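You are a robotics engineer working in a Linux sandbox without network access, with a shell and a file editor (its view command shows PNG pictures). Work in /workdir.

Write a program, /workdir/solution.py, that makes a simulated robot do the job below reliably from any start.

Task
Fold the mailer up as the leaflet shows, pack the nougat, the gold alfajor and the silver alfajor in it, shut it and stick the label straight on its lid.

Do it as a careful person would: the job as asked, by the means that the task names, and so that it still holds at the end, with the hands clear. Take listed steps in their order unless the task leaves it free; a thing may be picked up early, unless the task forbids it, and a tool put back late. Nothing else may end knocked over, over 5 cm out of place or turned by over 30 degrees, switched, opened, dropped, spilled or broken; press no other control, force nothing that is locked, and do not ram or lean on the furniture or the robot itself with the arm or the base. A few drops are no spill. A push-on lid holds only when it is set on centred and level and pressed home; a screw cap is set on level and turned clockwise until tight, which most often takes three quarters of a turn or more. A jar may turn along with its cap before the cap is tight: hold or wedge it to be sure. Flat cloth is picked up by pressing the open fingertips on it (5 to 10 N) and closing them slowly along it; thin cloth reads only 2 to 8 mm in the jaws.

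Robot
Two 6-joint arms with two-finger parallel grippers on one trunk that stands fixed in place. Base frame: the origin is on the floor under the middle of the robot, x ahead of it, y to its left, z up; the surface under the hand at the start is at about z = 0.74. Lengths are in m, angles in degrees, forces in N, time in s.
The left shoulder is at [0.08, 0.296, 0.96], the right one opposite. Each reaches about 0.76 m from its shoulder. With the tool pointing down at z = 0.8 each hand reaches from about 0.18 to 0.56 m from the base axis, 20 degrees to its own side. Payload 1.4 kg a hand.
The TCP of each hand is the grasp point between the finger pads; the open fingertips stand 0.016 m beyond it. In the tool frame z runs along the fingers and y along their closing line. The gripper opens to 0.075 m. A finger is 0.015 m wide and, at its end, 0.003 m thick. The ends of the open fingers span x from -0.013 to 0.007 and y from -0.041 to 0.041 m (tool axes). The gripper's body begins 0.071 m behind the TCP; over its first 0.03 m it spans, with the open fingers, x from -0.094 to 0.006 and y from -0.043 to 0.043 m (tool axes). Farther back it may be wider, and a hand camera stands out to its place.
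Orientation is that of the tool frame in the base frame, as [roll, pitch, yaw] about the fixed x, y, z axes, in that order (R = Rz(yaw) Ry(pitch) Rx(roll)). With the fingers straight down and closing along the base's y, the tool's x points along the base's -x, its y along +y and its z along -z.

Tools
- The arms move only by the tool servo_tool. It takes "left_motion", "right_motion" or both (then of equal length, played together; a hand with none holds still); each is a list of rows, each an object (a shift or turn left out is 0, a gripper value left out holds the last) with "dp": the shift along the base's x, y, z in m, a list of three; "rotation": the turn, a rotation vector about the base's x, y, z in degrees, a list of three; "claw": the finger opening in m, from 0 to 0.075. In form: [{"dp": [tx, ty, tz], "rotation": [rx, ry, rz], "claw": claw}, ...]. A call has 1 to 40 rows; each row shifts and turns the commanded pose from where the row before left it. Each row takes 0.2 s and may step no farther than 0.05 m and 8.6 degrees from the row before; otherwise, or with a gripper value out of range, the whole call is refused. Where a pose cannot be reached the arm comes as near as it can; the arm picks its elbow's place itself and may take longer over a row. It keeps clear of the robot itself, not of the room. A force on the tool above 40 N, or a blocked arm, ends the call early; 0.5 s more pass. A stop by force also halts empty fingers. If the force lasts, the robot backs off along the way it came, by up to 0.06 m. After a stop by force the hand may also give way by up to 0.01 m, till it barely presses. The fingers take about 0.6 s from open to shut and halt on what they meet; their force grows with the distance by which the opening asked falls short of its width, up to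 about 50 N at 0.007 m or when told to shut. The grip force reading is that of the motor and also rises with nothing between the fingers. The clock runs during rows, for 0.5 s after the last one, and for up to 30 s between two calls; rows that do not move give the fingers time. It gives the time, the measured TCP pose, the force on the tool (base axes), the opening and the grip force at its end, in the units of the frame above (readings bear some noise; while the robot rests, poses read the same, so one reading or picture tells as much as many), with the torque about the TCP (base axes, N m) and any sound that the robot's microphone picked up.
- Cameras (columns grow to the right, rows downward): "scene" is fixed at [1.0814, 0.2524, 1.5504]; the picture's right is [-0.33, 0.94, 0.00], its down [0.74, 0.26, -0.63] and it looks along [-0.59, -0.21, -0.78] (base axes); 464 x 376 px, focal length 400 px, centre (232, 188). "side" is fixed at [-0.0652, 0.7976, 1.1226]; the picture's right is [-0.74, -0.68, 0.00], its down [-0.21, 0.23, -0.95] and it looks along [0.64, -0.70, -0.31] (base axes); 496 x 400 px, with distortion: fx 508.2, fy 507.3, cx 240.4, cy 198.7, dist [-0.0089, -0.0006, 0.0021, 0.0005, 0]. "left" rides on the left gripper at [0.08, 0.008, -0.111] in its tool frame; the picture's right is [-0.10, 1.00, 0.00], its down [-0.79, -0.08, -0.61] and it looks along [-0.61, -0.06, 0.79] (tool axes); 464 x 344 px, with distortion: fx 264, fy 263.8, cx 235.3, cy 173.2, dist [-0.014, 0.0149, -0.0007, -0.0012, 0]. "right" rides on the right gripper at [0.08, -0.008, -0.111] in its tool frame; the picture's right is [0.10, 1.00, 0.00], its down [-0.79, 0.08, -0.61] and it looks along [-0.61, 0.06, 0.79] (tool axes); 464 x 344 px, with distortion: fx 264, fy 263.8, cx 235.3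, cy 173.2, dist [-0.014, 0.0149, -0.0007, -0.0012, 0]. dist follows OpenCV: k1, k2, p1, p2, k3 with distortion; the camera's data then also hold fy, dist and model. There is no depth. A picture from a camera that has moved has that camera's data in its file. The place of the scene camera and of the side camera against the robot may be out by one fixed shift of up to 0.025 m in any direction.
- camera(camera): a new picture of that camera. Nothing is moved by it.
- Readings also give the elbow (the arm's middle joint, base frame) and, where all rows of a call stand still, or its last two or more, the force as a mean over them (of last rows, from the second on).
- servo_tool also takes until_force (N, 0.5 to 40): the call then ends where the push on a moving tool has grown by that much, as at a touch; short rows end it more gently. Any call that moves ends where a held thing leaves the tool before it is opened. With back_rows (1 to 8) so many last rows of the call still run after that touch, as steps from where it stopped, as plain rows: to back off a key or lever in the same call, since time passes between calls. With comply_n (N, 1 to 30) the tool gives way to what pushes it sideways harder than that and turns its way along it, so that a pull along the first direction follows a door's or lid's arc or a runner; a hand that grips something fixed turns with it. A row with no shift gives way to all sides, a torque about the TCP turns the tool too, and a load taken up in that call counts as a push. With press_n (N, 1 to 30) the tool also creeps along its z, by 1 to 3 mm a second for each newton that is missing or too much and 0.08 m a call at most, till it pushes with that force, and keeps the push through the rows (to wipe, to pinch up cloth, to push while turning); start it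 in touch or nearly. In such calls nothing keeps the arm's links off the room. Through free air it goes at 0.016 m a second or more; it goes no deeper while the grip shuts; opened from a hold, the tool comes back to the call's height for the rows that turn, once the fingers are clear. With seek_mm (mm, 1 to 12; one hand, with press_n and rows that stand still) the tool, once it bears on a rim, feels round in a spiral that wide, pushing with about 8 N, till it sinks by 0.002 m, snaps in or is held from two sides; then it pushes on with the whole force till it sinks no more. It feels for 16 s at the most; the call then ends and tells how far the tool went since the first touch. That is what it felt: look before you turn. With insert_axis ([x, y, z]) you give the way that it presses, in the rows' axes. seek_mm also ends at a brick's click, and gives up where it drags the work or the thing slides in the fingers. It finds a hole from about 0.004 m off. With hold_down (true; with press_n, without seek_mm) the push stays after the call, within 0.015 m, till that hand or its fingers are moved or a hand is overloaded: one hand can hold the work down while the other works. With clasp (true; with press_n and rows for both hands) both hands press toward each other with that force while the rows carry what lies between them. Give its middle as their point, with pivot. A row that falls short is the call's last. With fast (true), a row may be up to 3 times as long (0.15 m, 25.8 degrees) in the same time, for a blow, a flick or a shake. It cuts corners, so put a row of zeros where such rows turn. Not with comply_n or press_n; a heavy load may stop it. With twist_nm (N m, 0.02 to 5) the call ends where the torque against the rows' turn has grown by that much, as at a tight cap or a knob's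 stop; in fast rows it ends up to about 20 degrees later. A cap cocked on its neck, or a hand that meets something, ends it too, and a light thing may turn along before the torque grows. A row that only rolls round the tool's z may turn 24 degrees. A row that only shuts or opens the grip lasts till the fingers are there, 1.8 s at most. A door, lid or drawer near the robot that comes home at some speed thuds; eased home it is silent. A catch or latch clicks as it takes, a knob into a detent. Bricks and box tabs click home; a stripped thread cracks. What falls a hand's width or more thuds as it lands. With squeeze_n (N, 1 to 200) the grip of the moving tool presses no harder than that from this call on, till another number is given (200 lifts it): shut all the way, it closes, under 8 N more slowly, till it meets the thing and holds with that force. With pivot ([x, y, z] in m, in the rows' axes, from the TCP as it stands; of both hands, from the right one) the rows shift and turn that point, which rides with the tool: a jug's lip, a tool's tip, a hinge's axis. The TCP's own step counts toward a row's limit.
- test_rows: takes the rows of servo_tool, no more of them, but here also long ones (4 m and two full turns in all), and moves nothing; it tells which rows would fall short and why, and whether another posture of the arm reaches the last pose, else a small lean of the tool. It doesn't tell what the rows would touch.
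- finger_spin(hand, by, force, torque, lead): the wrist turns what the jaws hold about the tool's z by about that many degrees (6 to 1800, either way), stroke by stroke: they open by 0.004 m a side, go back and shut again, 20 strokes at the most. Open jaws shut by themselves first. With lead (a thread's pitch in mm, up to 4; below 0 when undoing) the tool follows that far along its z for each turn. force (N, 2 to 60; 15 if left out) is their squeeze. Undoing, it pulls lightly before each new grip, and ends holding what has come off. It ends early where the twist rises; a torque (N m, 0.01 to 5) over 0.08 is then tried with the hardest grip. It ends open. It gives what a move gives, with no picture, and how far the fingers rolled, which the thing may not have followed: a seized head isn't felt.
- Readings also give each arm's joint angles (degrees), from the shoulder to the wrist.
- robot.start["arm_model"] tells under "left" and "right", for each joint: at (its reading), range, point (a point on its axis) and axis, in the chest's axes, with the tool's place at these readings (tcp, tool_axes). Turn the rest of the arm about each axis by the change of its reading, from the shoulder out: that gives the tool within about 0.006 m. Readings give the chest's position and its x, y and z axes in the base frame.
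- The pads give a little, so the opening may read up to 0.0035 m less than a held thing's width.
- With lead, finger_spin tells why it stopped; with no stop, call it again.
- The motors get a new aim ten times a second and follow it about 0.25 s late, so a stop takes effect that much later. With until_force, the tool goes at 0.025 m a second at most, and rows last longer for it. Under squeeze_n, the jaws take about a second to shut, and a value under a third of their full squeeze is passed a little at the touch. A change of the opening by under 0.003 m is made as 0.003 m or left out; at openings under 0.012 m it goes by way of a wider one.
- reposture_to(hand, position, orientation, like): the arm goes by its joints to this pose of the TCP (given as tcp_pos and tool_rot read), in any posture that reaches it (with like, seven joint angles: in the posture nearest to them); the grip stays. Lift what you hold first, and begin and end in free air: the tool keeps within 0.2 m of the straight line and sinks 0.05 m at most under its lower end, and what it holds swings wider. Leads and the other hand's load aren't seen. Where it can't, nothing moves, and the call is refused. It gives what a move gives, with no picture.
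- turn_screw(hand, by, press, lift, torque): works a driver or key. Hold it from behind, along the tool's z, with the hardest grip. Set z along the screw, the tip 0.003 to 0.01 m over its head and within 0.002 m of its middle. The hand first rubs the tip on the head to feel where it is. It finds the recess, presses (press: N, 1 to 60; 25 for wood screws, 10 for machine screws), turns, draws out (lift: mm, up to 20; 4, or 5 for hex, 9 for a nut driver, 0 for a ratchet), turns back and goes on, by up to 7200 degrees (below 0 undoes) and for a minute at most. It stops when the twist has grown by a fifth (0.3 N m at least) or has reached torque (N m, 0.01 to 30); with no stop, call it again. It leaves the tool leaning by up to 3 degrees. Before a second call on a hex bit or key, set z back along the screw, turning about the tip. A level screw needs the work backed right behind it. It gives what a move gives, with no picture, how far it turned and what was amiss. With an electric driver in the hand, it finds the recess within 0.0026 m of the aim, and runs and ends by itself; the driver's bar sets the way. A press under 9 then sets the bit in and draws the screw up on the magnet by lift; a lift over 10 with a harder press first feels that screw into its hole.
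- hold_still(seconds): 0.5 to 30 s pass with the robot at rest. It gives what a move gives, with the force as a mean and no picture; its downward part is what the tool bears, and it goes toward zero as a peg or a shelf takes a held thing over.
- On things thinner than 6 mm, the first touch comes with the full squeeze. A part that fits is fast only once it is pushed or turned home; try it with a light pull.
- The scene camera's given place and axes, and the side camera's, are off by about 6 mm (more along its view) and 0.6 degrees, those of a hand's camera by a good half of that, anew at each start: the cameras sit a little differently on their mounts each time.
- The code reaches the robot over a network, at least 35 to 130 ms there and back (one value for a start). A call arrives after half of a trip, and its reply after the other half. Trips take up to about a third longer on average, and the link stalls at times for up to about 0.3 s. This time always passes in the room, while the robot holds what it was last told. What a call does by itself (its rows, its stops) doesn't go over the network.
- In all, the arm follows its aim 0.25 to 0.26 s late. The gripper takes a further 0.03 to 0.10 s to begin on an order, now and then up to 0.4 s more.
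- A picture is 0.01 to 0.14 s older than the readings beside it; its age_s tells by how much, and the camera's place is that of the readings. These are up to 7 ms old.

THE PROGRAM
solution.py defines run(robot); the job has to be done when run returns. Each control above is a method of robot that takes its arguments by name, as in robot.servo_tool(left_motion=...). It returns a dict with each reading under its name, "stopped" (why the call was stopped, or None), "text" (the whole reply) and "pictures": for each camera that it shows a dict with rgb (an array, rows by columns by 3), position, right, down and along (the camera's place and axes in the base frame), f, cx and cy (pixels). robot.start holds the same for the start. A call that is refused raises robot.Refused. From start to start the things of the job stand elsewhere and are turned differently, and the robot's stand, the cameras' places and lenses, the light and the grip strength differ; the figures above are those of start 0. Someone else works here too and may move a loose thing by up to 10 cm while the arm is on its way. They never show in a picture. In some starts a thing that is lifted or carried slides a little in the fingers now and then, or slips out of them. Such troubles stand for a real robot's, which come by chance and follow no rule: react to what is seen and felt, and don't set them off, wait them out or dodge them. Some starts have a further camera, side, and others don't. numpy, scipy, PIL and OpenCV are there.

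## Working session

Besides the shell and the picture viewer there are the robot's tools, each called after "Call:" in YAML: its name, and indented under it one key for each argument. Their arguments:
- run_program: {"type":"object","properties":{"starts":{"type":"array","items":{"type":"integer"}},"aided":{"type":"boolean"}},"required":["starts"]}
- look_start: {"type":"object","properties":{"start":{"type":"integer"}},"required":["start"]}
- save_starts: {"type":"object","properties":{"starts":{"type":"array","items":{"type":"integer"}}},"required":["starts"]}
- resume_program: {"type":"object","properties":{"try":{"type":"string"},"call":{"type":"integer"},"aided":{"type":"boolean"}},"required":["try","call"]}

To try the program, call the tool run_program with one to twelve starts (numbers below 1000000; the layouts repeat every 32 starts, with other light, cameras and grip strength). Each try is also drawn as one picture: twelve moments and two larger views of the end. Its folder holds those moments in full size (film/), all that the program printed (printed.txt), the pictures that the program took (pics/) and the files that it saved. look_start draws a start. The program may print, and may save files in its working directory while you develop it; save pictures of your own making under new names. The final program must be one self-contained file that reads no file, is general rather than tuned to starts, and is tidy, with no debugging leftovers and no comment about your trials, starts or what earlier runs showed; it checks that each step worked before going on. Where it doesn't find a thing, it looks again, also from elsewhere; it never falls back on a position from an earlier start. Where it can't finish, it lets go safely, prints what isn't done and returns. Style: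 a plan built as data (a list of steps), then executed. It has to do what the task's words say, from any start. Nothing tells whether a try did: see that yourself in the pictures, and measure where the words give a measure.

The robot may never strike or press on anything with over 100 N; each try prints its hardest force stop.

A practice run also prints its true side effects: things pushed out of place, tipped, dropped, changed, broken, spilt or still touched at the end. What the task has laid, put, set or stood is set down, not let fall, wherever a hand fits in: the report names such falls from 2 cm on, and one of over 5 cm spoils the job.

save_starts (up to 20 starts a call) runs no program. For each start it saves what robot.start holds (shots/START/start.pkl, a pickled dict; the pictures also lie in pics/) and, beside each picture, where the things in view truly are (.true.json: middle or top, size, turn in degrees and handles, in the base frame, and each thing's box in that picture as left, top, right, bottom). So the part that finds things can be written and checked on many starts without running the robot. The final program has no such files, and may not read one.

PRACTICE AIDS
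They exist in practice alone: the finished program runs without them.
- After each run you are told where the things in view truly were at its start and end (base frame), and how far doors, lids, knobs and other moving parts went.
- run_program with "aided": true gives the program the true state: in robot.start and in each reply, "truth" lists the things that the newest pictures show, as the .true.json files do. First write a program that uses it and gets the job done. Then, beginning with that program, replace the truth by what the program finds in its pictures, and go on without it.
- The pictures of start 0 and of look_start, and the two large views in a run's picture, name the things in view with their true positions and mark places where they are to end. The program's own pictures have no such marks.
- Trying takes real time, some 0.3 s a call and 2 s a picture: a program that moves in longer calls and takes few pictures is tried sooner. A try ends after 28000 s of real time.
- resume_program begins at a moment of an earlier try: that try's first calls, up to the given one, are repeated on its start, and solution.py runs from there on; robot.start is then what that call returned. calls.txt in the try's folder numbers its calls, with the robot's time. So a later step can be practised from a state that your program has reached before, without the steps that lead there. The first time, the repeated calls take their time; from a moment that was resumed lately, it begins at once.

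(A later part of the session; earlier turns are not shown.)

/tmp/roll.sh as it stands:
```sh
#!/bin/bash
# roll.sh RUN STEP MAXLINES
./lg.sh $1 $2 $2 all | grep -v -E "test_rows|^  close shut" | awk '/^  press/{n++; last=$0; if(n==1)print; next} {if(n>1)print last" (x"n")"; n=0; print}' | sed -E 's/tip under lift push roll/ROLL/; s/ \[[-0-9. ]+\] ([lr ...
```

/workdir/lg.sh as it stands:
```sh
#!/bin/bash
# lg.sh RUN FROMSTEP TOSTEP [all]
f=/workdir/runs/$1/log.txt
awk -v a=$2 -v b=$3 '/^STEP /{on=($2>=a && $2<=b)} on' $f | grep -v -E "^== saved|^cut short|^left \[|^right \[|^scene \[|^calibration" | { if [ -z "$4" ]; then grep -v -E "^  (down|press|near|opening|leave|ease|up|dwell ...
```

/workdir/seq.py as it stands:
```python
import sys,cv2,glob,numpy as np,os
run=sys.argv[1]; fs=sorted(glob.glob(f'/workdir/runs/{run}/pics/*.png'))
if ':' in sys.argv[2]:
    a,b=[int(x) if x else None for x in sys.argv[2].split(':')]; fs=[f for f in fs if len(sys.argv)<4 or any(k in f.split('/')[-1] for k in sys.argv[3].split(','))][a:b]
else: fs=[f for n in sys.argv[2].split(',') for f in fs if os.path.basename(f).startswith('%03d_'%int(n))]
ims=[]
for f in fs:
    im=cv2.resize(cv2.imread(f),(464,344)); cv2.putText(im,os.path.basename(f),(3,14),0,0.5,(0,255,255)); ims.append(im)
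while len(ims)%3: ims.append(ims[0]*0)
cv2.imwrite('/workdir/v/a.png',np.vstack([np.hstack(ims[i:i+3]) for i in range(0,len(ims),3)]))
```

```bash
cd /workdir && for s in 205; do echo "#### $s"; ./lg.sh 075_start$s 15 18 | head -30;  /tmp/roll.sh 075_start$s 19 90 | grep -v "^  key" | cut -c1-190 | head -45; done; sed -n 296,320p src/d_robot.py; sed -n 1,62p src/g_job.py
```

```text
#### 205
STEP 15 Hold
PLAN Hold  ['right'] worst 0.00 1 call 304
   [305 test_rows] every row is in reach
   [307 test_rows] every row is in reach
 L err 1.6 1.6 -0.5 Rfe 77/82 Rbe 85/47
STEP 16 Carry
PLAN Carry left back ear ['left', -1, 0] worst 0.25 2 u=0.101 v=0.104 aim=-102 call 313
   [314 test_rows] every row is in reach
 L err 2.8 0.9 -0.1 Rfe 77/82 Rbe 85/47
 L err 2.1 0.9 0.1 b 29/28 Rfe 77/? Rbe 85/47
STEP 17 Carry
PLAN Carry left back ear ['left', -1, 0] worst 0.61 2 u=0.105 v=0.101 aim=-129 call 329
   [330 test_rows] every row is in reach
 L err 1.5 -1.6 0.1 b 28/28 Rfe 77/82 Rbe 84/47
  keep    l off[-8 3 -6] F[ 1.  0.1 -11. ] Lbe87 M[0.384, 0.188] 14
 L err 2.4 1.2 0.4 Lbe 88/87 Rfe 77/?
STEP 18 Release
  release r off[0 1 0] F[ 0.4 -0.  0.4] Lbe87 M[0.385, 0.188] 14
 L err -0.0 0.8 -0.8 Lbe 88/87 Rfe 77/?
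STEP 15 Hold
  release l off[ 0 -1 0] F[ 1.2 -0.1 -0.8] f79 Lo8 Rbe44 Rt30 M[0.397, 0.187, 0.768] 14
  relocating [(31, 294), (22, 147), (13, 148)]
 L err -2.2 1.9 -1.2 f 82/79 b 48/? Lbe 88/84 Lo -0/8 Rfe 76/82 Rbe 84/44 Rt -0/30
   [400 test_rows] every row is in reach
   [402 test_rows] every row is in reach
  relocating [(35, 273), (72, 349), (6, 213)]
 L err 30.5 5.7 -7.3 f 82/76 b 47/40 Lbe 88/84 Lo -0/8 Rfe 76/?
PLAN Hold  ['right'] worst 0.00 1 call 406
   [407 test_rows] every row is in reach
  relocating [(50, 254), (62, 337), (0, 135)]
STEP 19 Roll
PLAN Roll  ['right', 22] worst 0.82 3 low u=0.011 u=0.025 low pitch=18.7 pitch=47 low roll=59 roll=47.2 call 348
 L err 0.1 2.3 -1.0 Lfe 86/82 Lbe 88/87 Rfe 77/?
  ROLL r off[ -6 -17 -13] F[0. 0.1 0.2] l off[-7 2 -6] F[ 0.1 0.1 -9.3] Lbe86 Lo7 Rbe45 Rt29 M[0.387, 0.188] 14
  sq 0.0000 4 r off[ 1 -2 -2] F[-0.2 0.2 1. ] Lbe86 Lo7 Rbe45 M[0.387, 0.188] 14
  leave   r off[ 0 -2 -2] F[-0.2 0.2 0.6] Lbe86 Lo7 Rbe45 M[0.387, 0.188] 14
 L err 1.7 1.1 -1.8 Lfe 86/82 Lbe 88/86 Lo -0/7 Rfe 76/82 Rbe 84/45
PLAN Roll  ['right', 22] worst 0.82 3 low u=0.0104 u=0.0256 low pitch=18.6 pitch=47 low roll=59.3 roll=47.5 call 363
 L err 2.3 1.4 -2.0 Lbe 88/86 Lo -0/7 Rfe 76/?
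  ROLL r off[ -6 -17 -14] F[0.2 0.2 0.6] l off[-6 1 -6] F[-1.3 0.3 -8.1] Lo8 Rbe42 Rt29 M[0.389, 0.187] 15
  sq 0.0000 8 r off[ 1 -2 0] F[-0.2 0.1 0.4] Lo8 Rbe44 M[0.389, 0.187] 15
  leave   r off[ 0 -1 -3] F[-0.6 -0.2 0.9] Lo8 Rbe44 M[0.389, 0.187] 14
 L err 2.4 1.5 -1.2 Lbe 88/85 Lo -0/8 Rfe 76/82 Rbe 84/44
PLAN Roll  ['right', 22] worst 0.82 3 low u=0.0112 u=0.0251 low pitch=18.6 pitch=47 low roll=58.4 roll=45.8 call 378
 L err 2.2 1.0 -1.5 Lbe 88/86 Lo -0/8 Rfe 76/?
  ROLL r off[ -6 -17 -14] F[-0.4 -0.4 0.7] l off[-6 2 -6] F[-2.1 0.7 -6.8] Lo9 Rbe40 Rt30 M[0.389, 0.187] 15
  sq 0.0000 18 r off[ 0 -3 -1] F[0.1 0.2 0.7] Lo9 Rbe44 M[0.389, 0.187] 15
  leave   r off[-1 -3 -2] F[-0.2 0.  0.6] Lo9 Rbe44 M[0.389, 0.187] 15
 L err 2.1 1.2 -2.0 Lbe 89/85 Lo -0/9 Rfe 76/82 Rbe 84/44
UNFINISHED 19 the step Roll did not work
STEP 19 Roll
PLAN Roll  ['right', 22] worst 0.82 3 low u=0.00595 u=0.0291 low pitch=25.8 pitch=44.9 low roll=58.9 roll=47.7 call 437
  relocating [(92, 348), (4, 73), (8, 217)]
 L err 1.6 5.9 -1.7 b 37/27 Lbe 88/93 Lo -0/8 Rfe 76/? Rt -0/31
PLAN Roll  ['right', 22] worst 0.82 3 low u=0.00819 u=0.0281 low pitch=20.4 pitch=47 low roll=58.9 roll=46.7 call 442
  relocating [(60, 337), (6, 47), (35, 214)]
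 L err 1.6 3.9 -1.7 b 34/26 Lo -0/8 Rfe 76/? Rt -0/31
  ROLL r off[ -6 -25 -9] F[ 2.  1.6 -1.7] l off[3 1 0] F[-3.1 -0.5 -7.8] b16 Llidw1 Lo5 Rbe44 Rfe96 Ri1 Ro1 Rt30 M[0.376, 0.177, 0.755] 31
  sq 0.0339 7 r off[ -5 -19 -17] F[-2.6 1.6 4.5] b16 Lbe93 Llidw1 Lo7 Rbe44 Ri1 Ro1 Rt30 M[0.376, 0.177, 0.759] 31
  sq 0.0339 6 r off[ -6 -19 -18] F[-2.9 1.8 4.1] b16 Llidw1 Lo7 Rbe44 Ri1 Rt30 M[0.373, 0.177, 0.758] 31
  sq 0.0333 6 r off[ -3 -20 -16] F[-3.3 1.7 5. ] b16 Lbe93 Llidw2 Lo7 Rbe44 Rfe77 Ri1 Rt30 M[0.373, 0.177, 0.76] 31
  sq 0.0336 7 r off[ -4 -21 -19] F[-3.8 1.9 5.6] b16 Lbe93 Llidw2 Lo6 Rbe44 Rfe76 Ri1 Rt29 M[0.372, 0.177, 0.758] 31
  sq 0.0339 5 r off[ -4 -19 -20] F[-4.1 1.8 5.7] b16 Lbe93 Llidw1 Lo6 Rbe44 Rfe79 Ri1 Rt29 M[0.372, 0.178, 0.758] 31
  sq 0.0333 6 r off[ -3 -20 -18] F[-4.1 1.6 5.5] b16 Lbe93 Llidw1 Lo6 Rbe44 Rfe76 Ri1 Rt29 M[0.372, 0.178, 0.759] 31
  sq 0.0339 6 r off[ -4 -19 -19] F[-3.6 2.  5.4] b16 Lbe93 Llidw1 Lo6 Rbe44 Rfe79 Ri1 Rt29 M[0.372, 0.178, 0.758] 31
  sq 0.0342 6 r off[ -4 -18 -19] F[-4.  1.7 5.5] b16 Lbe93 Llidw1 Lo6 Rbe44 Ri0 Ro1 Rt29 M[0.371, 0.178, 0.758] 31
  leave   r off[ 0 -23 -28] F[-7.9 2.5 8.5] b17 Lfe87 Llidw7 Lo12 Rbe44 Rfe70 Ri0 Rt29 M[0.374, 0.171, 0.769] 32
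  relocating [(53, 262), (9, 107), (2, 115)]
 L err 22.2 6.7 4.7 b 33/17 Lfe 84/87 Lo -0/12 Llidw 0/7 Rfe 76/70 Rbe 85/44 Rt -0/29
PLAN Roll  ['right', 22] worst 1.34 3 low u=0.00862 u=0.0298 low pitch=29 pitch=44.2 low roll=58.7 roll=46.3 call 487
   [489 servo_tool] stopped in row 5 (right hand): the held thing left the tool; the commanded pose is now the measured one
  relocating [(28, 363), (5, 115), (26, 217)]
 L err -28.7 15.9 -6.7 b 32/37 Lfe 85/95 Lo -0/8 Rfe 76/? Rt -0/29
PLAN Roll  ['right', 22] worst 1.96 3 low u=0.0113 u=0.0253 low pitch=17.9 pitch=47 low roll=58.8 roll=46.2 call 497
PLAN Roll  ['right', 30] worst 1.96 3 low u=0.0121 u=0.0259 low pitch=21.3 pitch=47 low roll=60 roll=47.7 call 497
            floor = [0.0005] * 3 + [0.001] * 3 if own.calibrated else [0.004] * 3 + [0.005] * 3
            view.expect(camera, jac @ np.diag(doubt ** 2) @ jac.T + np.diag(floor) ** 2)
        elif name in self.fixed_pose:
            view.expect(*self.fixed_pose[name])
        for hand in self.hands.values():
            points, _, tool = hand.chain.frames(hand.joints())
            exact = hand.calibrated and (own or name in self.fixed_pose)
            margin = 0.003 if exact and hand is own else 0.006 if exact or hand is own else 0.015
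            for piece in gripper_pieces(hand.opening)[:-3 if hand is own else None]:
                view.hide(apply(tool, piece), margin)
            if hand is not own:
                for a, b in ((1, 2), (2, 3), (3, 5), (4, 5)):
                    view.hide(np.array([points[a], points[b], points[b] + 1e-3]), 0.045)
        if name not in self.card_green and card_colour(view) is not None:
            self.card_green[name] = card_colour(view)
        view.judge_by(self.card_green.get(name, CARD_GREEN))
        view.name = name
        return view


# ---------------------------------------------------------------- the job's state

class Thing:
    """A loose thing that is to be packed, or the label."""

    def __init__(self, name, frame):
        self.name, self.frame, self.halves = name, frame, LOOKS[name].halves
        self.round = self.halves[0] == self.halves[1]

    def fits(self, opening):
        """Whether jaws that are this far open may be holding it."""
        return 0.0001 < opening < 0.0012 if self.name == "label" else abs(opening - 2 * self.halves[1]) < 0.007


def lying(x, y, yaw):
    """The frame of the mailer on the table."""
    return pose(np.stack(np.broadcast_arrays(x, y, TABLE + CARD / 2), -1), rot(EZ, yaw))


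class Job:
    """What is known of the mailer and the things round it, and the moves that every step needs."""

    SURE = 0.33

    def __init__(self, rig):
        self.rig, self.mailer, self.label, self.corner = rig, None, None, None
        self.fixtures = {"trunk": TRUNK}
        self.things, self.packed, self.kept, self.rounds = {}, {}, [], []

    def other(self, hand):
        return self.rig.left if hand is self.rig.right else self.rig.right

    def solids(self, ignored=()):
        """What stands on the table or lies in the box, as boxes by name."""
        solids = {**self.fixtures, **{name: (thing.frame, thing.halves) for name, thing in self.things.items()},
                  **{name: (self.mailer.frame @ thing.frame, thing.halves) for name, thing in self.packed.items()}}
        return {name: solid for name, solid in solids.items() if name not in ignored}

    def inside(self, points):
        """How far points are from the table's near edge and its left end."""
        return np.minimum(points[..., 0] - self.corner[0], self.corner[1] - points[..., 1])

    def park(self):
        """Parks the hands that keep hold of nothing, and returns them."""
        free = [hand for hand in self.rig.hands.values() if hand not in self.kept]
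        self.travel({hand: parked(hand) for hand in free if np.linalg.norm(gap(hand.goal, parked(hand).tool)) > 0.01})
        return free

    def views(self):
        return [self.rig.view(name) for name in self.rig.fixed[:1] + list(SIDES)]

    def seek(self, name, views, middle=TABLE_MIDDLE, halves=(0.33, 0.54)):
        """Takes the place of the label or a thing from these views. Tells whether they show it."""
        look, known = LOOKS[name], {**self.solids((name,)), **solids_of(self.mailer)}
        views = [copy.deepcopy(view) for view in views]
        for view in views:
            view.hide_solids(solid for other, solid in known.items() if other not in ("trunk", "leaflet") and not other.startswith(name))
        score, top = spot(views, look, pose((*middle[:2], TABLE + look.top)), halves)
        show_find(self, name, score, top)  #dev
        if score > self.SURE and name == "label":
```

```bash
cd /workdir && ./lg.sh 075_start205 11 14 all | grep -v test_rows | cut -c1-190 | head -50; echo; echo "### 195"; ./lg.sh 075_start195 2 11 all | grep -v test_rows | cut -c1-170 | grep -v -E "^  (down|press|near|opening|leave|ease|up|around|shut) " | head -70
```

```text
STEP 11 Pry
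PLAN Pry right back ear ['left', -1, 56] worst 0.00 1 side=-0.245 along=0.0842 pitch=4.51 end pitch=2.02 call 158
 L err 0.9 -0.2 -0.7 Rfe 77/82
  near    l off[-7 6 0] F[ 1.8 -0.6 0. ] M[0.412, 0.164] 6
  press   l off[ 4 -4 1] F[ -0.2 -0.5 -13.1] M[0.414, 0.162] 6
  opening 0.0501 0.0578
  roll    l off[-3 -1 -4] F[ 1.2  0.2 -11.9] M[0.414, 0.161] 6
  opening 0.0381
  leave   l off[-2 2 -3] F[-0.3 0.3 0.1] M[0.414, 0.164] 6
 L err 1.4 -1.9 0.1 Rfe 77/82
PLAN Pry right back ear ['left', -1, 56] worst 0.01 1 side=-0.564 along=0.084 pitch=6.17 end pitch=1.11 call 176
 L err 1.3 -1.8 0.1 Rfe 77/82
  near    l off[-6 4 1] F[ 1.5 -1.  0.3] M[0.414, 0.164] 6
  press   l off[ 4 -4 1] F[ 0.2 -0.7 -12.3] M[0.414, 0.164] 6
  opening 0.0398 0.057797638271416825
  roll    l off[ 3 -3 -4] F[ 0.1  1.4 -11.2] M[0.414, 0.163] 6
  opening 0.0378
  leave   l off[1 1 0] F[ 0.2 -0.3 -0.7] Rbe5 M[0.412, 0.166] 6
 L err 1.7 -1.0 -0.0 Rfe 77/82 Rbe 6/5
PLAN Pry right back ear ['left', -1, 56] worst 0.00 1 side=-0.157 along=0.0851 pitch=2.01 end pitch=1.83 call 192
 L err 1.4 0.1 -0.0 Rfe 77/82 Rbe 6/5
  near    l off[-1 2 -2] F[ 0.4 -0.1 0.9] Rbe5 M[0.412, 0.166] 6
  press   l off[ 1 0 -1] F[ 1.3 -1.8 -10.5] Rbe5 M[0.412, 0.166] 6
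  opening 0.0532 0.05756884245681581
  roll    l off[-3 2 0] F[ 2.2 -2.1 -12.8] Rbe62 M[0.412, 0.167] 7
  opening 0.0442
  leave   l off[ 1 1 -1] F[-0.1 0.1 -0.1] Rbe33 M[0.412, 0.167] 7
 L err 2.1 -2.2 -0.4 Rfe 77/82 Rbe 33/33
PLAN Pry right back ear ['left', -1, 56] worst 0.00 1 side=0.426 along=0.0847 pitch=2.46 end pitch=1.63 call 209
 L err 4.5 -4.0 -0.2 Rfe 77/82 Rbe 33/33
  near    l off[ 2 -1 1] F[-0.3 0.2 -0.4] Rbe33 M[0.412, 0.167] 7
  press   l off[-5 1 0] F[ 0.6 -0.8 -13.4] Rbe31 M[0.411, 0.167] 7
  opening 0.0277 0.04971866525620789
  roll    l off[-6 2 -5] F[ 1.8 -1.1 -12.1] Rbe110 M[0.414, 0.16] 7
  opening 0.0286
  leave   l off[0 1 0] F[ 0.2 -0.2 -0.3] Rbe63 M[0.414, 0.16] 7
 L err 1.5 -0.6 -0.6 Rfe 77/82 Rbe 37/63
PLAN Pry right back ear ['left', -1, 56] worst 0.00 1 side=-0.437 along=0.0847 pitch=3.82 end pitch=2.6 call 226
 L err 1.3 -0.7 -0.5 Rfe 77/82 Rbe 37/63
  near    l off[-3 3 -4] F[ 0.9 -0.5 1.9] Rbe63 M[0.414, 0.16] 7
  press   l off[-1 -3 0] F[ 0.6 -0.7 -12.2] Rbe57 M[0.415, 0.158] 7
  opening 0.0266 0.047918418893204646
  roll    l off[-2 2 -5] F[ 1.4 -0.9 -12.1] Rbe113 M[0.416, 0.155] 6
  opening 0.0258
  leave   l off[2 1 0] F[ 0.2 -0.2 -0.1] Rbe66 M[0.416, 0.156] 7
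 L err 1.5 -0.4 -0.9 Rfe 77/82 Rbe 37/66
STEP 12 Carry
PLAN Carry right back ear ['left', 1, 32] worst 1.14 8 u=0.101 v=-0.105 aim=64.8 call 243
  key fold ['left'] [(0.0, 0), (0.0, 0), (1.14, 56)] ['l:front']
 L err 4.5 -1.4 -0.7 Rfe 77/82 Rbe 38/66

### 195
STEP 2 Slide
slide 5.9 4.1 [ 0.41   0.085 -8.   ]
PLAN Slide  ['left'] worst 0.00 1 heading=-12.4 pitch=9.99 u=0.0199 call 44
 L err -0.0 -0.2 -0.1
  drag    l off[0 1 1] F[-1.5 -1.9 -6.4]  M[0.427, 0.078] -11
 L err 0.1 -0.5 0.3
slide 4.4 4.1 [ 0.41   0.085 -8.   ]
STEP 3 Calibrate
STEP 4 Slide
slide 4.4 4.1 [ 0.41   0.085 -8.   ]
STEP 5 Beforehand
PLAN Pry right back ear ['left', -1, 56] worst 0.17 1 side=0.881 along=0.075 pitch=14 end pitch=2 call 56
STEP 6 Pry
PLAN Pry front ['left', -1, 48] worst 0.24 1 side=-0.683 along=0.0454 pitch=1.92 end pitch=40 call 56
 L err -0.3 -0.5 0.4
  roll    l off[ 0 4 -1] F[ 0.1 -0.9 -11.7] f48 M[0.426, 0.078] -11
 L err 0.6 -0.8 0.3 f 25/24
PLAN Pry front ['right', 1, 48] worst 0.03 3 side=-0.66 along=0.0407 pitch=2.14 end pitch=24.7 call 72
 L err 0.5 -0.0 0.4 f 25/24
  roll    r off[ 2 3 -6] F[ 0.3 -0.6 -11. ] Ro1 M[0.426, 0.078] -11
 L err -0.1 1.0 -0.2 f 49/49
STEP 7 Carry
PLAN Carry front ['right', -1, 22] worst 0.25 2 u=-0.0972 v=-0.0321 aim=37.9 call 91
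 L err 0.4 1.0 -0.4 f 51/49
  fold    r off[-1 1 -3] F[ 0.5 -0.7 -6.2] f139 Lfe-5 Rfe-5 M[0.433, 0.08] -11
  dwell   r off[-1 1 -4] F[ 0.6 -0.6 -6.3] f140 Lfe-7 Rfe-7 M[0.433, 0.08] -11
 L err 0.2 0.6 0.6
STEP 8 Slide
slide 4.5 4.1 [ 0.41   0.085 -8.   ]
STEP 9 Carry
PLAN Carry left front ear ['left', -1, 0] worst 0.25 2 u=-0.104 v=0.108 aim=-1.72 call 107
 L err 0.2 -0.5 1.1
  fold    l off[ 1 -2 4] F[ 0.7 0.5 -1.8] Lbe1 Lfe140 Lo1 Rfe-1 Ri1 Ro-2 Rt0 M[0.429, 0.076] -11
  dwell   l off[ 1 -2 4] F[ 0.5 0.5 -1.9] Lbe1 Lfe141 Lo1 Rfe-1 Ri1 Ro-2 Rt0 M[0.429, 0.076] -11
 L err 1.0 -0.3 0.6
STEP 10 Carry
PLAN Carry right front ear ['left', 1, 0] worst 0.25 1 u=-0.105 v=-0.108 aim=-9.85 call 128
 L err 0.8 -0.8 0.7
  fold    l off[ 0 -4 -1] F[0.5 0.6 1. ] Lo0 Rfe140 Ri0 M[0.429, 0.076] -11
  dwell   l off[ 0 -3 -1] F[0.4 0.7 0.8] Lo0 Rfe141 Ri1 Ro-0 M[0.429, 0.076] -11
 L err 0.4 -0.7 0.7
STEP 11 Pry
PLAN Pry right back ear ['left', -1, 56] worst 1.31 9 side=-0.121 along=0.075 pitch=14 end pitch=2.05 call 150
  key start ['left'] [(1.31, 2), (0.0, 0), (0.0, 0)] []
 L err 1.2 -1.5 0.8
   [158 servo_tool] stopped in row 6 (left hand): the force on the tool passed its limit at 40 N (the readings are from after the stop); the commanded pose is now the mea
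 L err 5.0 -7.7 1.1
PLAN Pry right back ear ['right', -1, 38] worst 1.72 9 side=0.082 along=0.075 pitch=7.86 end pitch=40 call 168
  key roll ['right'] [(0.0, 0), (0.0, 0), (1.72, 56)] ['r:front']
PLAN Pry right back ear ['right', -1, 38] worst 1.72 9 side=1 along=0.075 pitch=7.89 end pitch=40 call 168
  key roll ['right'] [(0.0, 0), (0.0, 0), (1.72, 56)] ['r:front']
UNFINISHED 11 the hands cannot get at it
STEP 8 Slide
 L err 1.3 -1.0 0.1
slide 5.3 4.1 [ 0.41   0.085 -8.   ]
STEP 9 Carry
STEP 10 Carry
STEP 11 Pry
PLAN Pry right back ear ['right', -1, 38] worst 1.71 9 side=0.191 along=0.075 pitch=7.92 end pitch=40 call 173
  key roll ['right'] [(0.0, 0), (0.0, 0), (1.71, 56)] ['r:front']
PLAN Pry right back ear ['right', -1, 38] worst 1.71 9 side=-0.794 along=0.075 pitch=7.88 end pitch=40 call 173
  key roll ['right'] [(0.0, 0), (0.0, 0), (1.71, 56)] ['r:front']
UNFINISHED 11 the hands cannot get at it
STEP 8 Slide
 L err 1.4 -0.9 0.0
slide 5.3 4.1 [ 0.41   0.085 -8.   ]
STEP 9 Carry
STEP 10 Carry
STEP 11 Pry
PLAN Pry right back ear ['right', -1, 38] worst 1.70 9 side=-0.272 along=0.075 pitch=7.91 end pitch=40 call 176
```

```bash
cd /workdir && cat > /tmp/rolls.py <<'EOF'
import sys,re,glob
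for d in sys.argv[1:]:
  for f in sorted(glob.glob(f'/workdir/runs/{d}*/log.txt')):
    on=False; out=[]; n=0
    for line in open(f):
        if line.startswith('STEP'):
            on='Roll' in line
            if out: print(f.split('/')[3], ' '.join(out)[:330]); out=[]
        if not on: continue
        if line.startswith('PLAN Roll'):
            n+=1
            m=re.search(r"\['(\w+)', (\d+)\] worst ([\d.]+)",line); out.append(f'|{m[1][0]}{m[2]} w{m[3]}')
        elif 'tip under' in line:
            a=dict(re.findall(r'\b([LR][ito])(-?\d+)',line)); s=out[-1][1].upper() if out else 'L'
            m=re.search(r'off\[([^\]]*)\]',line)
            out.append(f"(t{a.get(s+'t','90')} i{a.get(s+'i','90')} o{a.get(s+'o','90')} off {','.join(m[1].split())})")
        elif line.startswith('  sq'):
            out.append(line.split()[1][3:]+'/'+line.split()[2])
        elif 'heard' in line: out.append('CLICK'*line.count('click'))
        elif line.startswith('  press'): out.append('p')
        elif line.startswith('  home'):
            a=dict(re.findall(r'\b([LR][ito])(-?\d+)',line)); out.append('home '+' '.join(k+v for k,v in a.items()))
    if out: print(f.split('/')[3], ' '.join(out)[:330])
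EOF
python3 /tmp/rolls.py 075 | awk '!seen[$1 substr($2,1,2)]++'; ./lg.sh 075_start205 12 12 all | grep -v test_rows | cut -c1-190 | head -20
```

```text
STEP 12 Carry
PLAN Carry right back ear ['left', 1, 32] worst 1.14 8 u=0.101 v=-0.105 aim=64.8 call 243
  key fold ['left'] [(0.0, 0), (0.0, 0), (1.14, 56)] ['l:front']
 L err 4.5 -1.4 -0.7 Rfe 77/82 Rbe 38/66
  around  l off[ 3 -3 4] F[ 0.  0.4 -0.7] Rbe23 M[0.4, 0.181] 10
  shut    l off[-2 0 -2] F[0.2 0.1 0.2] Rbe43 M[0.4, 0.182] 10
  opening 0.0
 L err 7.4 -7.7 0.5 Rfe 77/82 Rbe 85/47Traceback (most recent call last):
  File "/tmp/rolls.py", line 12, in <module>
    m=re.search(r"\['(\w+)', (\d+)\] worst ([\d.]+)",line); out.append(f'|{m[1][0]}{m[2]} w{m[3]}')
                                                                           ~^^^
TypeError: 'NoneType' object is not subscriptable
```

```bash
cd /workdir && sed -i 's/m=re.search(r"\\\[.(\\w+)., (\\d+)\\\] worst/m=re.search(r"\\[.(\\w+)., (\\d+)\\] worst/' /tmp/rolls.py && sed -i "s/if line.startswith('PLAN Roll'):/if line.startswith('PLAN Roll') and 'worst' in line:/; s/\\\\\['(\\\\w+)', (\\\\d+)\\\\\] worst/\\\\['(\\\\w+)', (-?\\\\d+)\\\\] +worst/" /tmp/rolls.py; grep -h "PLAN Roll" runs/075*/log.txt | cut -c1-50 | sort | uniq -c | sort -rn | head -3; cat src/c_vision.py
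```

```text
      2 PLAN Roll  ['right', 30] cost 3.58 worst 0.86 3 lo
      1 PLAN Roll  ['right', 30] cost 79.51 worst 1.96 3 l
      1 PLAN Roll  ['right', 30] cost 26.60 worst 1.00 3 l


# ---------------------------------------------------------------- pictures

def box_corners(xs, ys, zs):
    return [(x, y, z) for x in xs for y in ys for z in zs]


# A finger's cross sections in the tool frame: z, least x, greatest x, thickness.
FINGER_SECTIONS = [(0.016, -0.007, 0.007, 0.003), (-0.011, -0.028, 0.007, 0.007), (-0.045, -0.056, 0.008, 0.020),
                   (-0.064, -0.098, 0.008, 0.024), (-0.080, -0.098, 0.008, 0.024)]


def gripper_pieces(opening):
    """Convex pieces of a gripper in its tool frame; the last two are the camera and its boom."""
    pieces = []
    for s in (1, -1):
        rings = [box_corners((back, front), (s * opening / 2, s * (opening / 2 + thick)), (z,))
                 for z, back, front, thick in FINGER_SECTIONS]
        pieces += [a + b for a, b in zip(rings, rings[1:])]
    pieces.append(box_corners((-0.096, 0.007), (-0.043, 0.043), (-0.071, -0.098)))
    pieces.append(box_corners((-0.096, -0.014), (-0.030, 0.030), (-0.098, -0.200)))
    pieces.append(box_corners((-0.014, 0.085), (-0.013, 0.013), (-0.118, -0.138)))
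    pieces.append(box_corners((0.078, 0.112), (-0.022, 0.022), (-0.102, -0.136)))
    return [np.array(p) for p in pieces]


def sample(image, xy):
    """Bilinear samples of an image at an array (rows, columns, 2) of pixel places."""
    return cv2.remap(image, xy.astype(np.float32), None, cv2.INTER_LINEAR, borderMode=cv2.BORDER_REPLICATE)


CARD_GREEN = 0.53


class View:
    """A picture with the camera's pose, how uncertain that pose is, and what the robot hides in it."""

    def __init__(self, picture):
        self.rgb = picture["rgb"].astype(np.float32)
        self.height, self.width = self.rgb.shape[:2]
        self.focal = vec(picture["f"], picture.get("fy", picture["f"]))
        self.centre = vec(picture["cx"], picture["cy"])
        self.dist = np.array(picture.get("dist", np.zeros(5)), float)
        u, _, vt = np.linalg.svd(np.array([picture["right"], picture["down"], picture["along"]]).T)
        self.given = pose(picture["position"], u @ vt)
        self.expect(self.given, np.diag([0.015] * 3 + [0.012] * 3) ** 2)
        smooth = cv2.GaussianBlur(self.rgb, (0, 0), 0.7)
        self.green = np.log((smooth[..., 1] + 8) / (smooth[..., 0] + 8))
        self.judge_by(CARD_GREEN)
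        self.hidden = np.zeros((self.height, self.width), np.uint8)

    def expect(self, camera, covariance):
        self.prior, self.pose, self.covariance = camera, camera.copy(), covariance

    def judge_by(self, card_green):
        """Sets the teal to be about 1 on the card, 0 on grey things and below 0 on wood."""
        self.teal = 1 + (self.green - np.float32(card_green)) / np.float32(0.5)

    def project(self, points):
        """Pixel places and depths."""
        local = (np.atleast_2d(points) - self.pose[:3, 3]) @ self.pose[:3, :3]
        depth = local[:, 2]
        x, y = np.clip(local[:, :2] / np.maximum(depth, 1e-3)[:, None], -3, 3).T
        k1, k2, p1, p2, k3 = self.dist
        r2 = np.minimum(x * x + y * y, 2.0)
        radial = 1 + r2 * (k1 + r2 * (k2 + r2 * k3))
        bent = np.c_[x * radial + 2 * p1 * x * y + p2 * (r2 + 2 * x * x), y * radial + p1 * (r2 + 2 * y * y) + 2 * p2 * x * y]
        return bent * self.focal + self.centre, depth

    def within(self, pixels, border=0):
        return (pixels >= border).all(-1) & (pixels <= vec(self.width, self.height) - 1 - border).all(-1)

    def hide(self, corners, margin):
        """Marks what a convex body covers."""
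        pixels, depth = self.project(corners)
        if depth.max() < 0.02:
            return
        near = depth > 0.01
        hull = cv2.convexHull(np.round(pixels[near]).astype(np.int32))
        cv2.fillConvexPoly(self.hidden, hull, 1)
        cv2.polylines(self.hidden, [hull], True, 1, int(np.clip(2 * margin * self.focal[0] / depth[near].mean(), 1, 80)))

    def hide_solids(self, solids):
        for frame, halves in solids:
            self.hide(apply(frame, np.array(box_corners(*[(-1, 1)] * 3)) * halves), 0.002)

    def steepness(self, points, normals):
        """How fast a pixel moves along its normal when the point moves."""
        local = (points - self.pose[:3, 3]) @ self.pose[:3, :3]
        n = normals * self.focal
        inner = np.c_[n, -(n * local[:, :2]).sum(1) / local[:, 2]] / local[:, 2:]
        return inner @ self.pose[:3, :3].T


def outline_in(view, poses):
    """The part of the mailer's silhouette that the view should show: panel, point, pixel and its outward normal."""
    turned = poses[EDGE_OWNER, :3, :3]
    points = np.einsum("nij,nj->ni", turned, EDGE_POINT) + poses[EDGE_OWNER, :3, 3]
    outward, face = np.einsum("nij,nj->ni", turned, EDGE_NORMAL), turned[:, :, 2]
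    eye = view.pose[:3, 3]
    sight = points - eye
    across = np.cross(np.cross(face, outward), sight)
    across *= (np.sign((across * outward).sum(1)) / (np.linalg.norm(across, axis=1) + 1e-12))[:, None]
    points = points + face * (np.sign((across * face).sum(1)) * CARD / 2)[:, None]
    pixels, depth = view.project(points)
    keep = view.within(pixels, 4) & (depth > 0.03)
    owner, points, pixels, depth, across, outward, face = (
        a[keep] for a in (EDGE_OWNER, points, pixels, depth, across, outward, face))
    pixel_size = (depth / view.focal[0])[:, None]
    along = view.project(points + np.cross(face, outward) * 1e-3)[0] - pixels
    normals = np.c_[-along[:, 1], along[:, 0]]
    length = np.linalg.norm(along, axis=1)
    normals /= (length + 1e-9)[:, None]
    normals *= np.sign(((view.project(points + across * 1e-3)[0] - pixels) * normals).sum(1))[:, None]
    weight = np.minimum(length * pixel_size[:, 0] / 1e-3, 1) * np.minimum(0.004 / pixel_size[:, 0] / 3, 1)
    count = len(points)
    met = cast(poses, eye, np.vstack([points + across * pixel_size * k for k in (0.7, 3.0)]))[0]
    free = (met[:count] < 0) & (met[count:] < 0) & (weight > 0.05)
    return tuple(a[free] for a in (owner, points, pixels, normals, weight))


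def find_rims(view, pixels, normals, reach):
    """How far along each normal the card really ends, and where such an end was found."""
    steps = np.arange(-reach - 3, reach + 3.01, 0.5)
    places = pixels[:, None] + steps[None, :, None] * normals[:, None]
    teal = sample(view.teal, places)
    unseen = (sample(view.hidden, places) > 0) | ~view.within(places)
    n = len(steps) - 12
    part = lambda a, k: a[:, 6 + k:6 + k + n]
    ends = (part(teal, 0) > 0.3) & (part(teal, 1) <= 0.3) & (part(teal, 5) < 0.25)
    ends &= np.maximum(part(teal, -3), part(teal, -6)) > 0.55
    ends &= ~(part(unseen, -4) | part(unseen, 0) | part(unseen, 5))
    distance = np.where(ends, np.abs(steps[6:6 + n]), np.inf)
    rows, best = np.arange(len(pixels)), distance.argmin(1)
    found = np.isfinite(distance[rows, best])
    window = best[:, None] + np.arange(13)
    colours = sample(view.rgb, places[rows[:, None], window])
    inside, outside = colours[:, 1], colours[:, 12]
    change = outside - inside
    share = ((colours - inside[:, None]) * change[:, None]).sum(2) / ((change * change).sum(1)[:, None] + 1)
    last = 11 - np.argmax(share[:, 11::-1] < 0.5, axis=1)
    a, b = share[rows, last], share[rows, last + 1]
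    offset = steps[best + last] + 0.5 * np.clip((0.5 - a) / (b - a + 1e-6), 0, 1)
    seen = ~unseen[:, len(steps) // 2 - 4:len(steps) // 2 + 6].any(1)
    return offset, found, seen


class Fit:
    """Moves a guess of the mailer and the cameras' poses until the outlines agree with the pictures."""

    def __init__(self, views, guess, shift=0.0, turn=0.0, slack=None):
        self.views, self.guess = views, guess
        self.mailer = guess.folded({})
        spread = np.zeros(len(NAMES))
        for name, degrees in (slack or {}).items():
            spread[INDEX[name]] = math.radians(degrees)
        self.spread = np.maximum(np.r_[shift, shift, math.radians(turn), spread[1:]], 1e-6)
        self.size = len(self.spread)
        self.covariance, self.agreement = None, []

    def drift(self):
        """How far the estimate has moved from the guess."""
        moved = gap(self.guess.frame, self.mailer.frame)
        return np.concatenate([moved[[0, 1, 5]], np.radians(self.mailer.angles - self.guess.angles)[1:]]
                              + [gap(v.prior, v.pose) for v in self.views])

    def step(self, reach):
        poses = self.mailer.poses()
        total = self.size + 6 * len(self.views)
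        prior = np.zeros((total, total))
        prior[:self.size, :self.size] = np.diag(self.spread ** -2)
        pivots = np.einsum("nij,nj->ni", poses[:, :3, :3], CREASE_POINT) + poses[:, :3, 3]
        axes = np.einsum("nij,nj->ni", poses[:, :3, :3], CREASE_AXIS)
        blocks, misses, weights = [np.zeros((0, total))], [np.zeros(0)], [np.zeros(0)]
        self.agreement = []
        for k, view in enumerate(self.views):
            own = slice(self.size + 6 * k, self.size + 6 * k + 6)
            prior[own, own] = np.linalg.inv(view.covariance)
            owner, points, pixels, normals, weight = outline_in(view, poses)
            if not len(points):
                self.agreement.append((0, 0))
                continue
            offset, found, seen = find_rims(view, pixels, normals, reach)
            close = found & (np.abs(offset) < 1.5)
            self.agreement.append((int(close.sum()), int((seen | close).sum())))
            owner, points, normals = owner[found], points[found], normals[found]
            g = view.steepness(points, normals)
            rows = np.zeros((len(g), total))
            rows[:, :2] = g[:, :2]
            rows[:, 2] = np.cross(points - self.mailer.frame[:3, 3], g)[:, 2]
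            lever = np.cross(axes[None], points[:, None] - pivots[None])
            rows[:, 3:self.size] = ((lever * g[:, None]).sum(2) * CARRIED[owner])[:, 1:]
            rows[:, own] = -np.c_[g, np.cross(points - view.pose[:3, 3], g)]
            blocks.append(rows)
            misses.append(offset[found])
            weights.append(weight[found])
        rows, miss, weight = np.vstack(blocks), np.concatenate(misses), np.concatenate(weights)
        scale, drift, change = max(0.7, reach / 4), self.drift(), np.zeros(total)
        for _ in range(3):
            robust = weight / (1 + ((miss - rows @ change) / scale) ** 2) / (2 * scale) ** 2
            normal = rows.T @ (rows * robust[:, None]) + prior
            change = np.linalg.solve(normal, rows.T @ (robust * miss) - prior @ drift)
        self.covariance = np.linalg.inv(normal)
        self.mailer.frame = nudge(self.mailer.frame, vec(change[0], change[1], 0, 0, 0, change[2]))
        self.mailer.angles[1:] += np.degrees(change[3:self.size])
        for k, view in enumerate(self.views):
            view.pose = nudge(view.pose, change[self.size + 6 * k:self.size + 6 * k + 6])

    def run(self, reach=24):
        for r in (40, 40, 32, 24, 24, 16, 16, 12, 8, 8, 5, 5, 3, 3, 3):
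            if r <= reach:
                self.step(r)
        return self

    def share(self):
        """How much of the outline that should show is where it should be."""
        agreeing, expected = np.sum(self.agreement, 0)
        return agreeing / (expected + 10)


def mismatch(views, mailer):
    """The area in m2 in which the views and the mailer's shape disagree on whether there is card."""
    area, poses = 0.0, mailer.poses()
    for view in views:
        drawn = np.zeros((view.height, view.width), np.uint8)
        for panel, outline in zip(poses, OUTLINES):
            pixels, depth = view.project(apply(panel, outline))
            if depth.min() > 0.02:
                cv2.fillPoly(drawn, [np.round(pixels * 4).astype(np.int32)], 1, shift=2)
        teal, seen = view.teal, view.hidden == 0
        wrong = (seen & (drawn > 0) & (teal < 0.15)).sum() + (seen & (drawn == 0) & (teal > 0.6)).sum()
        area += wrong * (np.linalg.norm(view.pose[:3, 3] - mailer.frame[:3, 3]) / view.focal[0]) ** 2
    return area


def relocated(views, mailer):
    """The mailer, moved over the table in ever smaller steps for as long as that makes it match the views better."""
    least = mismatch(views, mailer)
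    for size in [1.0] * 5 + [0.5] * 4 + [0.25] * 4 + [0.12] * 3:
        around = [Mailer(nudge(mailer.frame, size * vec(0.04 * x, 0.04 * y, 0, 0, 0, 0.25 * turn)), mailer.angles)
                  for x, y, turn in itertools.product((-1, 0, 1), repeat=3) if 0 < abs(x) + abs(y) + abs(turn) < 3]
        areas = [mismatch(views, shape) for shape in around]
        if min(areas) < least:
            least, mailer = min(areas), around[np.argmin(areas)]
    return mailer


FINGER_CONTOUR = np.array([(0.008, 0.0236, -0.055), (0.0066, 0.007, -0.0112), (0.0067, 0.0022, 0.0146),
                           (0.0067, -0.0004, 0.0146), (-0.0068, -0.0003, 0.0146), (-0.056, 0.0018, -0.045)])


def mount_from_fingers(views, nominal, opening):
    """The camera's true pose in the tool frame, from where its own fingers show in these views."""
    points, tangents = [], []
    for s in (1, -1):
        corners = FINGER_CONTOUR * (1, s, 1) + (0, s * opening / 2, 0)
        for a, b, count in zip(corners, corners[1:], (12, 8, 3, 5, 12)):
            points += [a + (b - a) * (k + 0.5) / count for k in range(count)]
            tangents += [unit(b - a)] * count
    points, tangents = np.array(points), np.array(tangents)
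    slopes = [[cv2.Sobel(np.log(v.rgb + 8), cv2.CV_32F, *d) for d in ((1, 0), (0, 1))] for v in views]
    lens = copy.copy(views[0])
    spread = vec(0.0022, 0.0022, 0.004, 0.003, 0.003, 0.003)

    def pixels(x, at=points):
        lens.pose = nominal @ pose(x[:3], rot_exp(x[3:]))
        return lens.project(at)[0]

    def contrast(places, normals):
        return sum(np.sqrt(np.linalg.norm(sample(gx, places) * normals[..., :1] + sample(gy, places) * normals[..., 1:], axis=2))
                   for gx, gy in slopes)

    x = np.zeros(6)
    start = pixels(x)
    along = pixels(x, points + tangents * 1e-4) - start
    normals = np.c_[-along[:, 1], along[:, 0]] / np.linalg.norm(along, axis=1)[:, None]
    shifts = np.stack(np.meshgrid(*[np.arange(-20, 21.0)] * 2), -1).reshape(-1, 2)
    goal = np.vstack([start[part] + shifts[contrast(start[part] + shifts[:, None], normals[None, part]).sum(1).argmax()]
                      for part in (slice(0, 40), slice(40, 80))])
    x = least_squares(lambda x: np.r_[(pixels(x) - goal).ravel() / 4, x / spread], x).x
    for reach in (3, 2, 2):
        steps = np.arange(-reach, reach + 0.01, 0.25)
        now = pixels(x)
        strength = contrast(now[:, None] + steps[None, :, None] * normals[:, None], normals[:, None]) ** 2
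        weight = np.maximum(strength - 0.6 * strength.max(1, keepdims=True), 0)
        weight *= np.abs(steps - steps[strength.argmax(1)][:, None]) < 1.6
        goal = now + normals * ((weight * steps).sum(1) / (weight.sum(1) + 1e-9))[:, None]
        x = least_squares(lambda x: np.r_[((pixels(x) - goal) * normals).sum(1) / 0.5, x / spread], x, loss="soft_l1").x
    return nominal @ pose(x[:3], rot_exp(x[3:]))


def card_colour(view):
    """The greenest colour that covers a good part of the view, which is the card's; None if there is none."""
    green, blue = view.rgb[..., 1], view.rgb[..., 2]
    likely = (green > 60) & (view.green > 0.33) & (blue < 1.3 * green) & (blue > 0.7 * green) & (view.hidden == 0)
    likely = cv2.erode(likely.astype(np.uint8), np.ones((5, 5), np.uint8)) > 0
    return float(np.percentile(view.green[likely], 55)) if likely.sum() > 800 else None


def find_blank(views, level):
    """A rough frame of the flat blank, by laying its shape over the table as the views show it."""
    cell = 0.005
    xs, ys = np.arange(-0.15, 1.15, cell), np.arange(-0.75, 0.85, cell)
    grid = np.stack(list(np.meshgrid(xs, ys, indexing="ij")) + [np.full((len(xs), len(ys)), level)], -1).reshape(-1, 3)
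    votes = np.zeros((len(xs), len(ys)), np.float32)
    for view in views:
        pixels, depth = view.project(grid)
        pixels = pixels.reshape(len(xs), len(ys), 2)
        teal = sample(view.teal, pixels)
        seen = view.within(pixels) & (depth.reshape(teal.shape) > 0.05) & (sample(view.hidden, pixels) == 0)
        votes += seen * ((teal > 0.6) * 1.0 - (teal < -0.1) * 1.0).astype(np.float32)
    half = 62
    offsets = np.stack(np.meshgrid(*[np.arange(-half, half + 1) * cell] * 2, indexing="ij"), -1)
    best = (-np.inf, None)
    for yaw in range(-180, 180, 3):
        shape = (sample((PANEL_MAP >= 0).astype(np.float32), (offsets @ rot(EZ, yaw)[:2, :2] - MAP_ORIGIN) / MAP_STEP))
        shape = 1.5 * shape - 0.5 * cv2.dilate(shape, np.ones((11, 11), np.uint8))
        _, score, _, (j, i) = cv2.minMaxLoc(cv2.matchTemplate(votes, shape, cv2.TM_CCORR))
        if score > best[0]:
            best = (score, pose((xs[i + half], ys[j + half], level), rot(EZ, yaw)))
    return best[1] if best[0] * cell ** 2 > 0.03 else None
```

```bash
cd /workdir && sed -i "s/\\\\\] +worst/\\\\].* worst/" /tmp/rolls.py && python3 /tmp/rolls.py 075 | awk '!seen[$1 substr($2,1,2)]++' | sed 's/075_start//'; grep -n "camera" runs/075_start205/calls.txt | awk -F'[: ]+' '{print NR": "$0}' | sed -n 60,100p | cut -c1-70 | awk 'NR%3==1'
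```

```text
60: 135:135 275.4 s camera
63: 143:143 290.3 s camera
66: 157:157 324.1 s camera
69: 164:164 332.7 s camera
72: 175:175 353.6 s camera
75: 180:180 357.9 s camera
78: 191:191 375.8 s camera
81: 196:196 379.3 s camera
84: 208:208 405.2 s camera
87: 213:213 409.1 s camera
90: 225:225 431.0 s camera
93: 230:230 434.9 s camera
96: 242:242 456.7 s camera
99: 247:247 471.2 s cameraTraceback (most recent call last):
  File "/tmp/rolls.py", line 12, in <module>
    m=re.search(r"\[.(\w+)., (\d+)\] worst ([\d.]+)",line); out.append(f'|{m[1][0]}{m[2]} w{m[3]}')
                                                                           ~^^^
TypeError: 'NoneType' object is not subscriptable
```

```bash
cd /workdir && sed -i 's/(\\d+)\\\] worst (\[\\d.\]+)"/(\\d+)\\].* worst ([\\d.]+)"/' /tmp/rolls.py && python3 /tmp/rolls.py 075 | awk '!seen[$1 substr($2,1,2)]++' | sed 's/075_start//'; python3 seq.py 075_start205 82,83,84,85,86,87 2>&1 | tail -1
```

```text
192 |r30 w0.86 (t63 i86 o90 off -1,-5,-5) 084/23 084/23 084/20 100/4 p p p p p p p p p p 084/26 088/7 CLICKCLICK p home Lo10 Ri94 Rt86
192 |l30 w1.02 (t99 i46 o90 off -8,2,-6) 204/7 198/7 192/8 184/7 164/8 160/6 140/6 122/4 |l30 w0.89 (t69 i48 o49 off 31,6,32) 006/0 |l30 w1.02 (t69 i51 o40 off 29,12,27) 160/4 132/6 108/21 000/39
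193 |r30 w1.00 (t63 i83 o90 off -1,-2,-3) 084/36 090/6 p p p CLICKCLICK p home Lo11 Ri95 Rt85
193 |l22 w0.93 (t99 i49 o90 off -7,2,-5) 195/7 174/5 151/7 120/8 092/8 CLICKCLICK p home Ri96 Rt85
194 |r22 w0.82 (t49 i13 o90 off 1,0,0) 000/13 |r22 w1.14 (t68 i81 o90 off -3,-8,-6) 092/8 p p p p p p p p CLICKCLICK p home Lo7 Ri99 Rt81
194 |l30 w0.87 (t98 i47 o90 off -6,1,-5) 180/4 170/4 163/7 152/7 140/6 112/6 095/6 CLICKCLICK p home Ri102 Rt78
197 |r22 w0.82 (t65 i86 o90 off -2,-1,-6) 089/8 p p p p p p p p p p 093/8 p p p CLICKCLICK p home Lo7 Ri96 Rt85
197 |l22 w1.03 (t98 i53 o90 off -8,0,-6) 193/8 175/6 158/8 143/7 097/6 CLICKCLICK p home Ri96 Rt84
198 |r22 w0.82 (t62 i90 o90 off -2,-3,-5) 085/27 094/5 p p CLICKCLICK p home Lo7
198 |l30 w1.01 (t99 i43 o90 off -6,-1,-3) 185/7 182/8 166/6 CLICKCLICK 091/20 094/8 p p p p p p p p p p 091/27 096/6 p p p p p p p p p p 090/29 |l30 w0.91 (t90 i90 o90 off -8,10,-7) 091/27 091/26 096/6 p p p p p p p p p p 092/22 096/6 p p p p p p p p p p 091/29 092/25 092/23 |l30 w1.01 (t90 i90 o90 off -8,11,-7) 096/7 p p p p p p p 
201 |r22 w0.82 (t62 i90 o90 off -2,-4,-4) 084/34 092/7 p p CLICKCLICK p home Lo7 Ri96 Rt85
201 |l22 w0.83 (t98 i49 o90 off -6,1,-5) 203/7 191/5 166/7 133/6 090/27 CLICKCLICK 095/8 p p p p p p p p p p 095/8 p p p p p p p p p p 092/27 |l30 w0.86 (t90 i90 o90 off -9,9,-8) 093/18 097/7 p p p p p p p p p p 092/29 096/8 p p p p p p p p p p 096/7 p p p p p p p p p p 095/8 p p p p p p p p p p 095/8 p p p p p p p p p p 095/7 p p p
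202 |r22 w1.09 (t67 i84 o90 off 0,-3,-3) 086/34 092/6 p CLICKCLICK p home Lo6 Ri96 Rt85
202 |l22 w0.87 (t98 i46 o90 off -6,-1,-5) 197/7 173/6 159/6 086/38 092/6 CLICKCLICK p home Ri97 Rt84
203 |r22 w1.16 (t66 i80 o90 off -3,-1,-4) 182/5 167/6 129/7 125/7 122/6 104/8 p p p CLICKCLICK p home Lo6
203 |l30 w0.86 (t98 i43 o90 off -3,0,-1) 175/6 164/5 153/7 148/5 123/8 119/7 120/6 113/6 |l30 w0.86 (t64 i55 o44 off 24,10,27) 000/0 |l22 w0.83 (t69 i52 o35 off 22,17,23) 155/6 161/6 167/6 154/6 164/6 160/6 167/6 165/6
205 |r22 w0.82 (t29 i90 o90 off -6,-17,-13) 000/4 |r22 w0.82 (t29 i90 o90 off -6,-17,-14) 000/8 |r22 w0.82 (t30 i90 o90 off -6,-17,-14) 000/18
215 |r22 w0.84 (t73 i72 o90 off -2,0,-3) 095/7 p p CLICKCLICK p home Lo7
215 |l22 w0.82 (t99 i48 o90 off -8,3,-10) 185/5 157/6 091/6 CLICKCLICK p home 
222 |r22 w1.13 (t58 i90 o90 off -2,-2,-5) 091/7 p p p CLICKCLICK p home Lo7
222 |l30 w0.87 (t98 i47 o90 off -7,-1,-5) 196/6 196/6 168/3 157/8 091/24 CLICKCLICK 095/6 p p p p p p p p p p 095/19 091/22 |l30 w0.92 (t90 i90 o90 off -10,6,-7) 095/20 091/25 091/27 095/7 p p p p p p p p p p 091/29 095/6 p p p p p p p p p p 091/26 091/22 |l30 w0.86 (t90 i90 o90 off -10,5,-6) 091/23 095/19 091/22 095/7 p p p p p p p
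```

View /workdir/v/a.png

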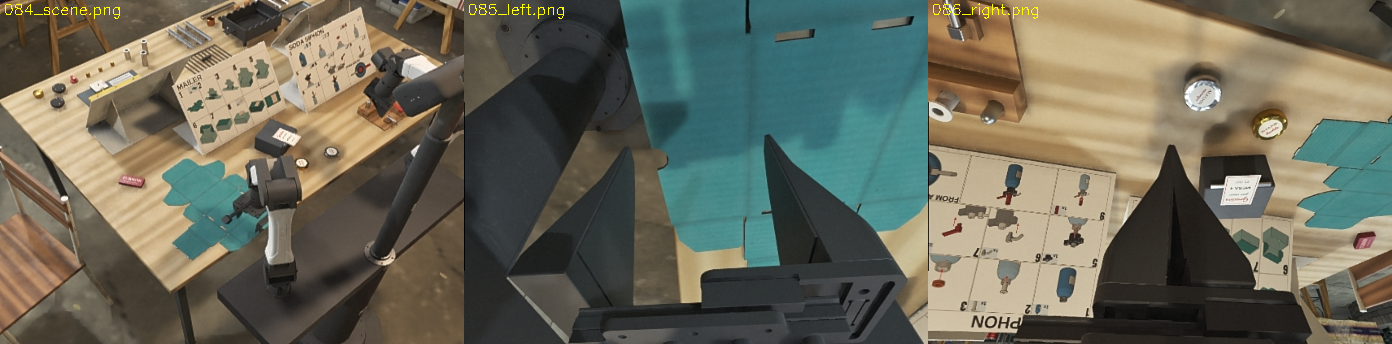

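```bash
cd /workdir && cat > /tmp/picat.py <<'EOF'
import sys,glob,os,re
run=sys.argv[1]
calls=[int(l.split()[0]) for l in open(f'/workdir/runs/{run}/calls.txt') if l.strip().endswith('camera')]
pics=sorted(int(os.path.basename(p).split('_')[0]) for p in glob.glob(f'/workdir/runs/{run}/pics/*.png'))
pics=[p for p in pics if p>0]
out=[]
for c in map(int,sys.argv[2:]):
    k=max(i for i,x in enumerate(calls) if x<=c)
    out+=pics[k-2:k+1]
print(','.join(map(str,out)))
EOF
python3 /tmp/picat.py 075_start205 225 242 256;  python3 seq.py 075_start205 $(python3 /tmp/picat.py 075_start205 225 242 256) 2>&1 | tail -1
```

```text
241,252,253,259,269,270,281,282,283
```

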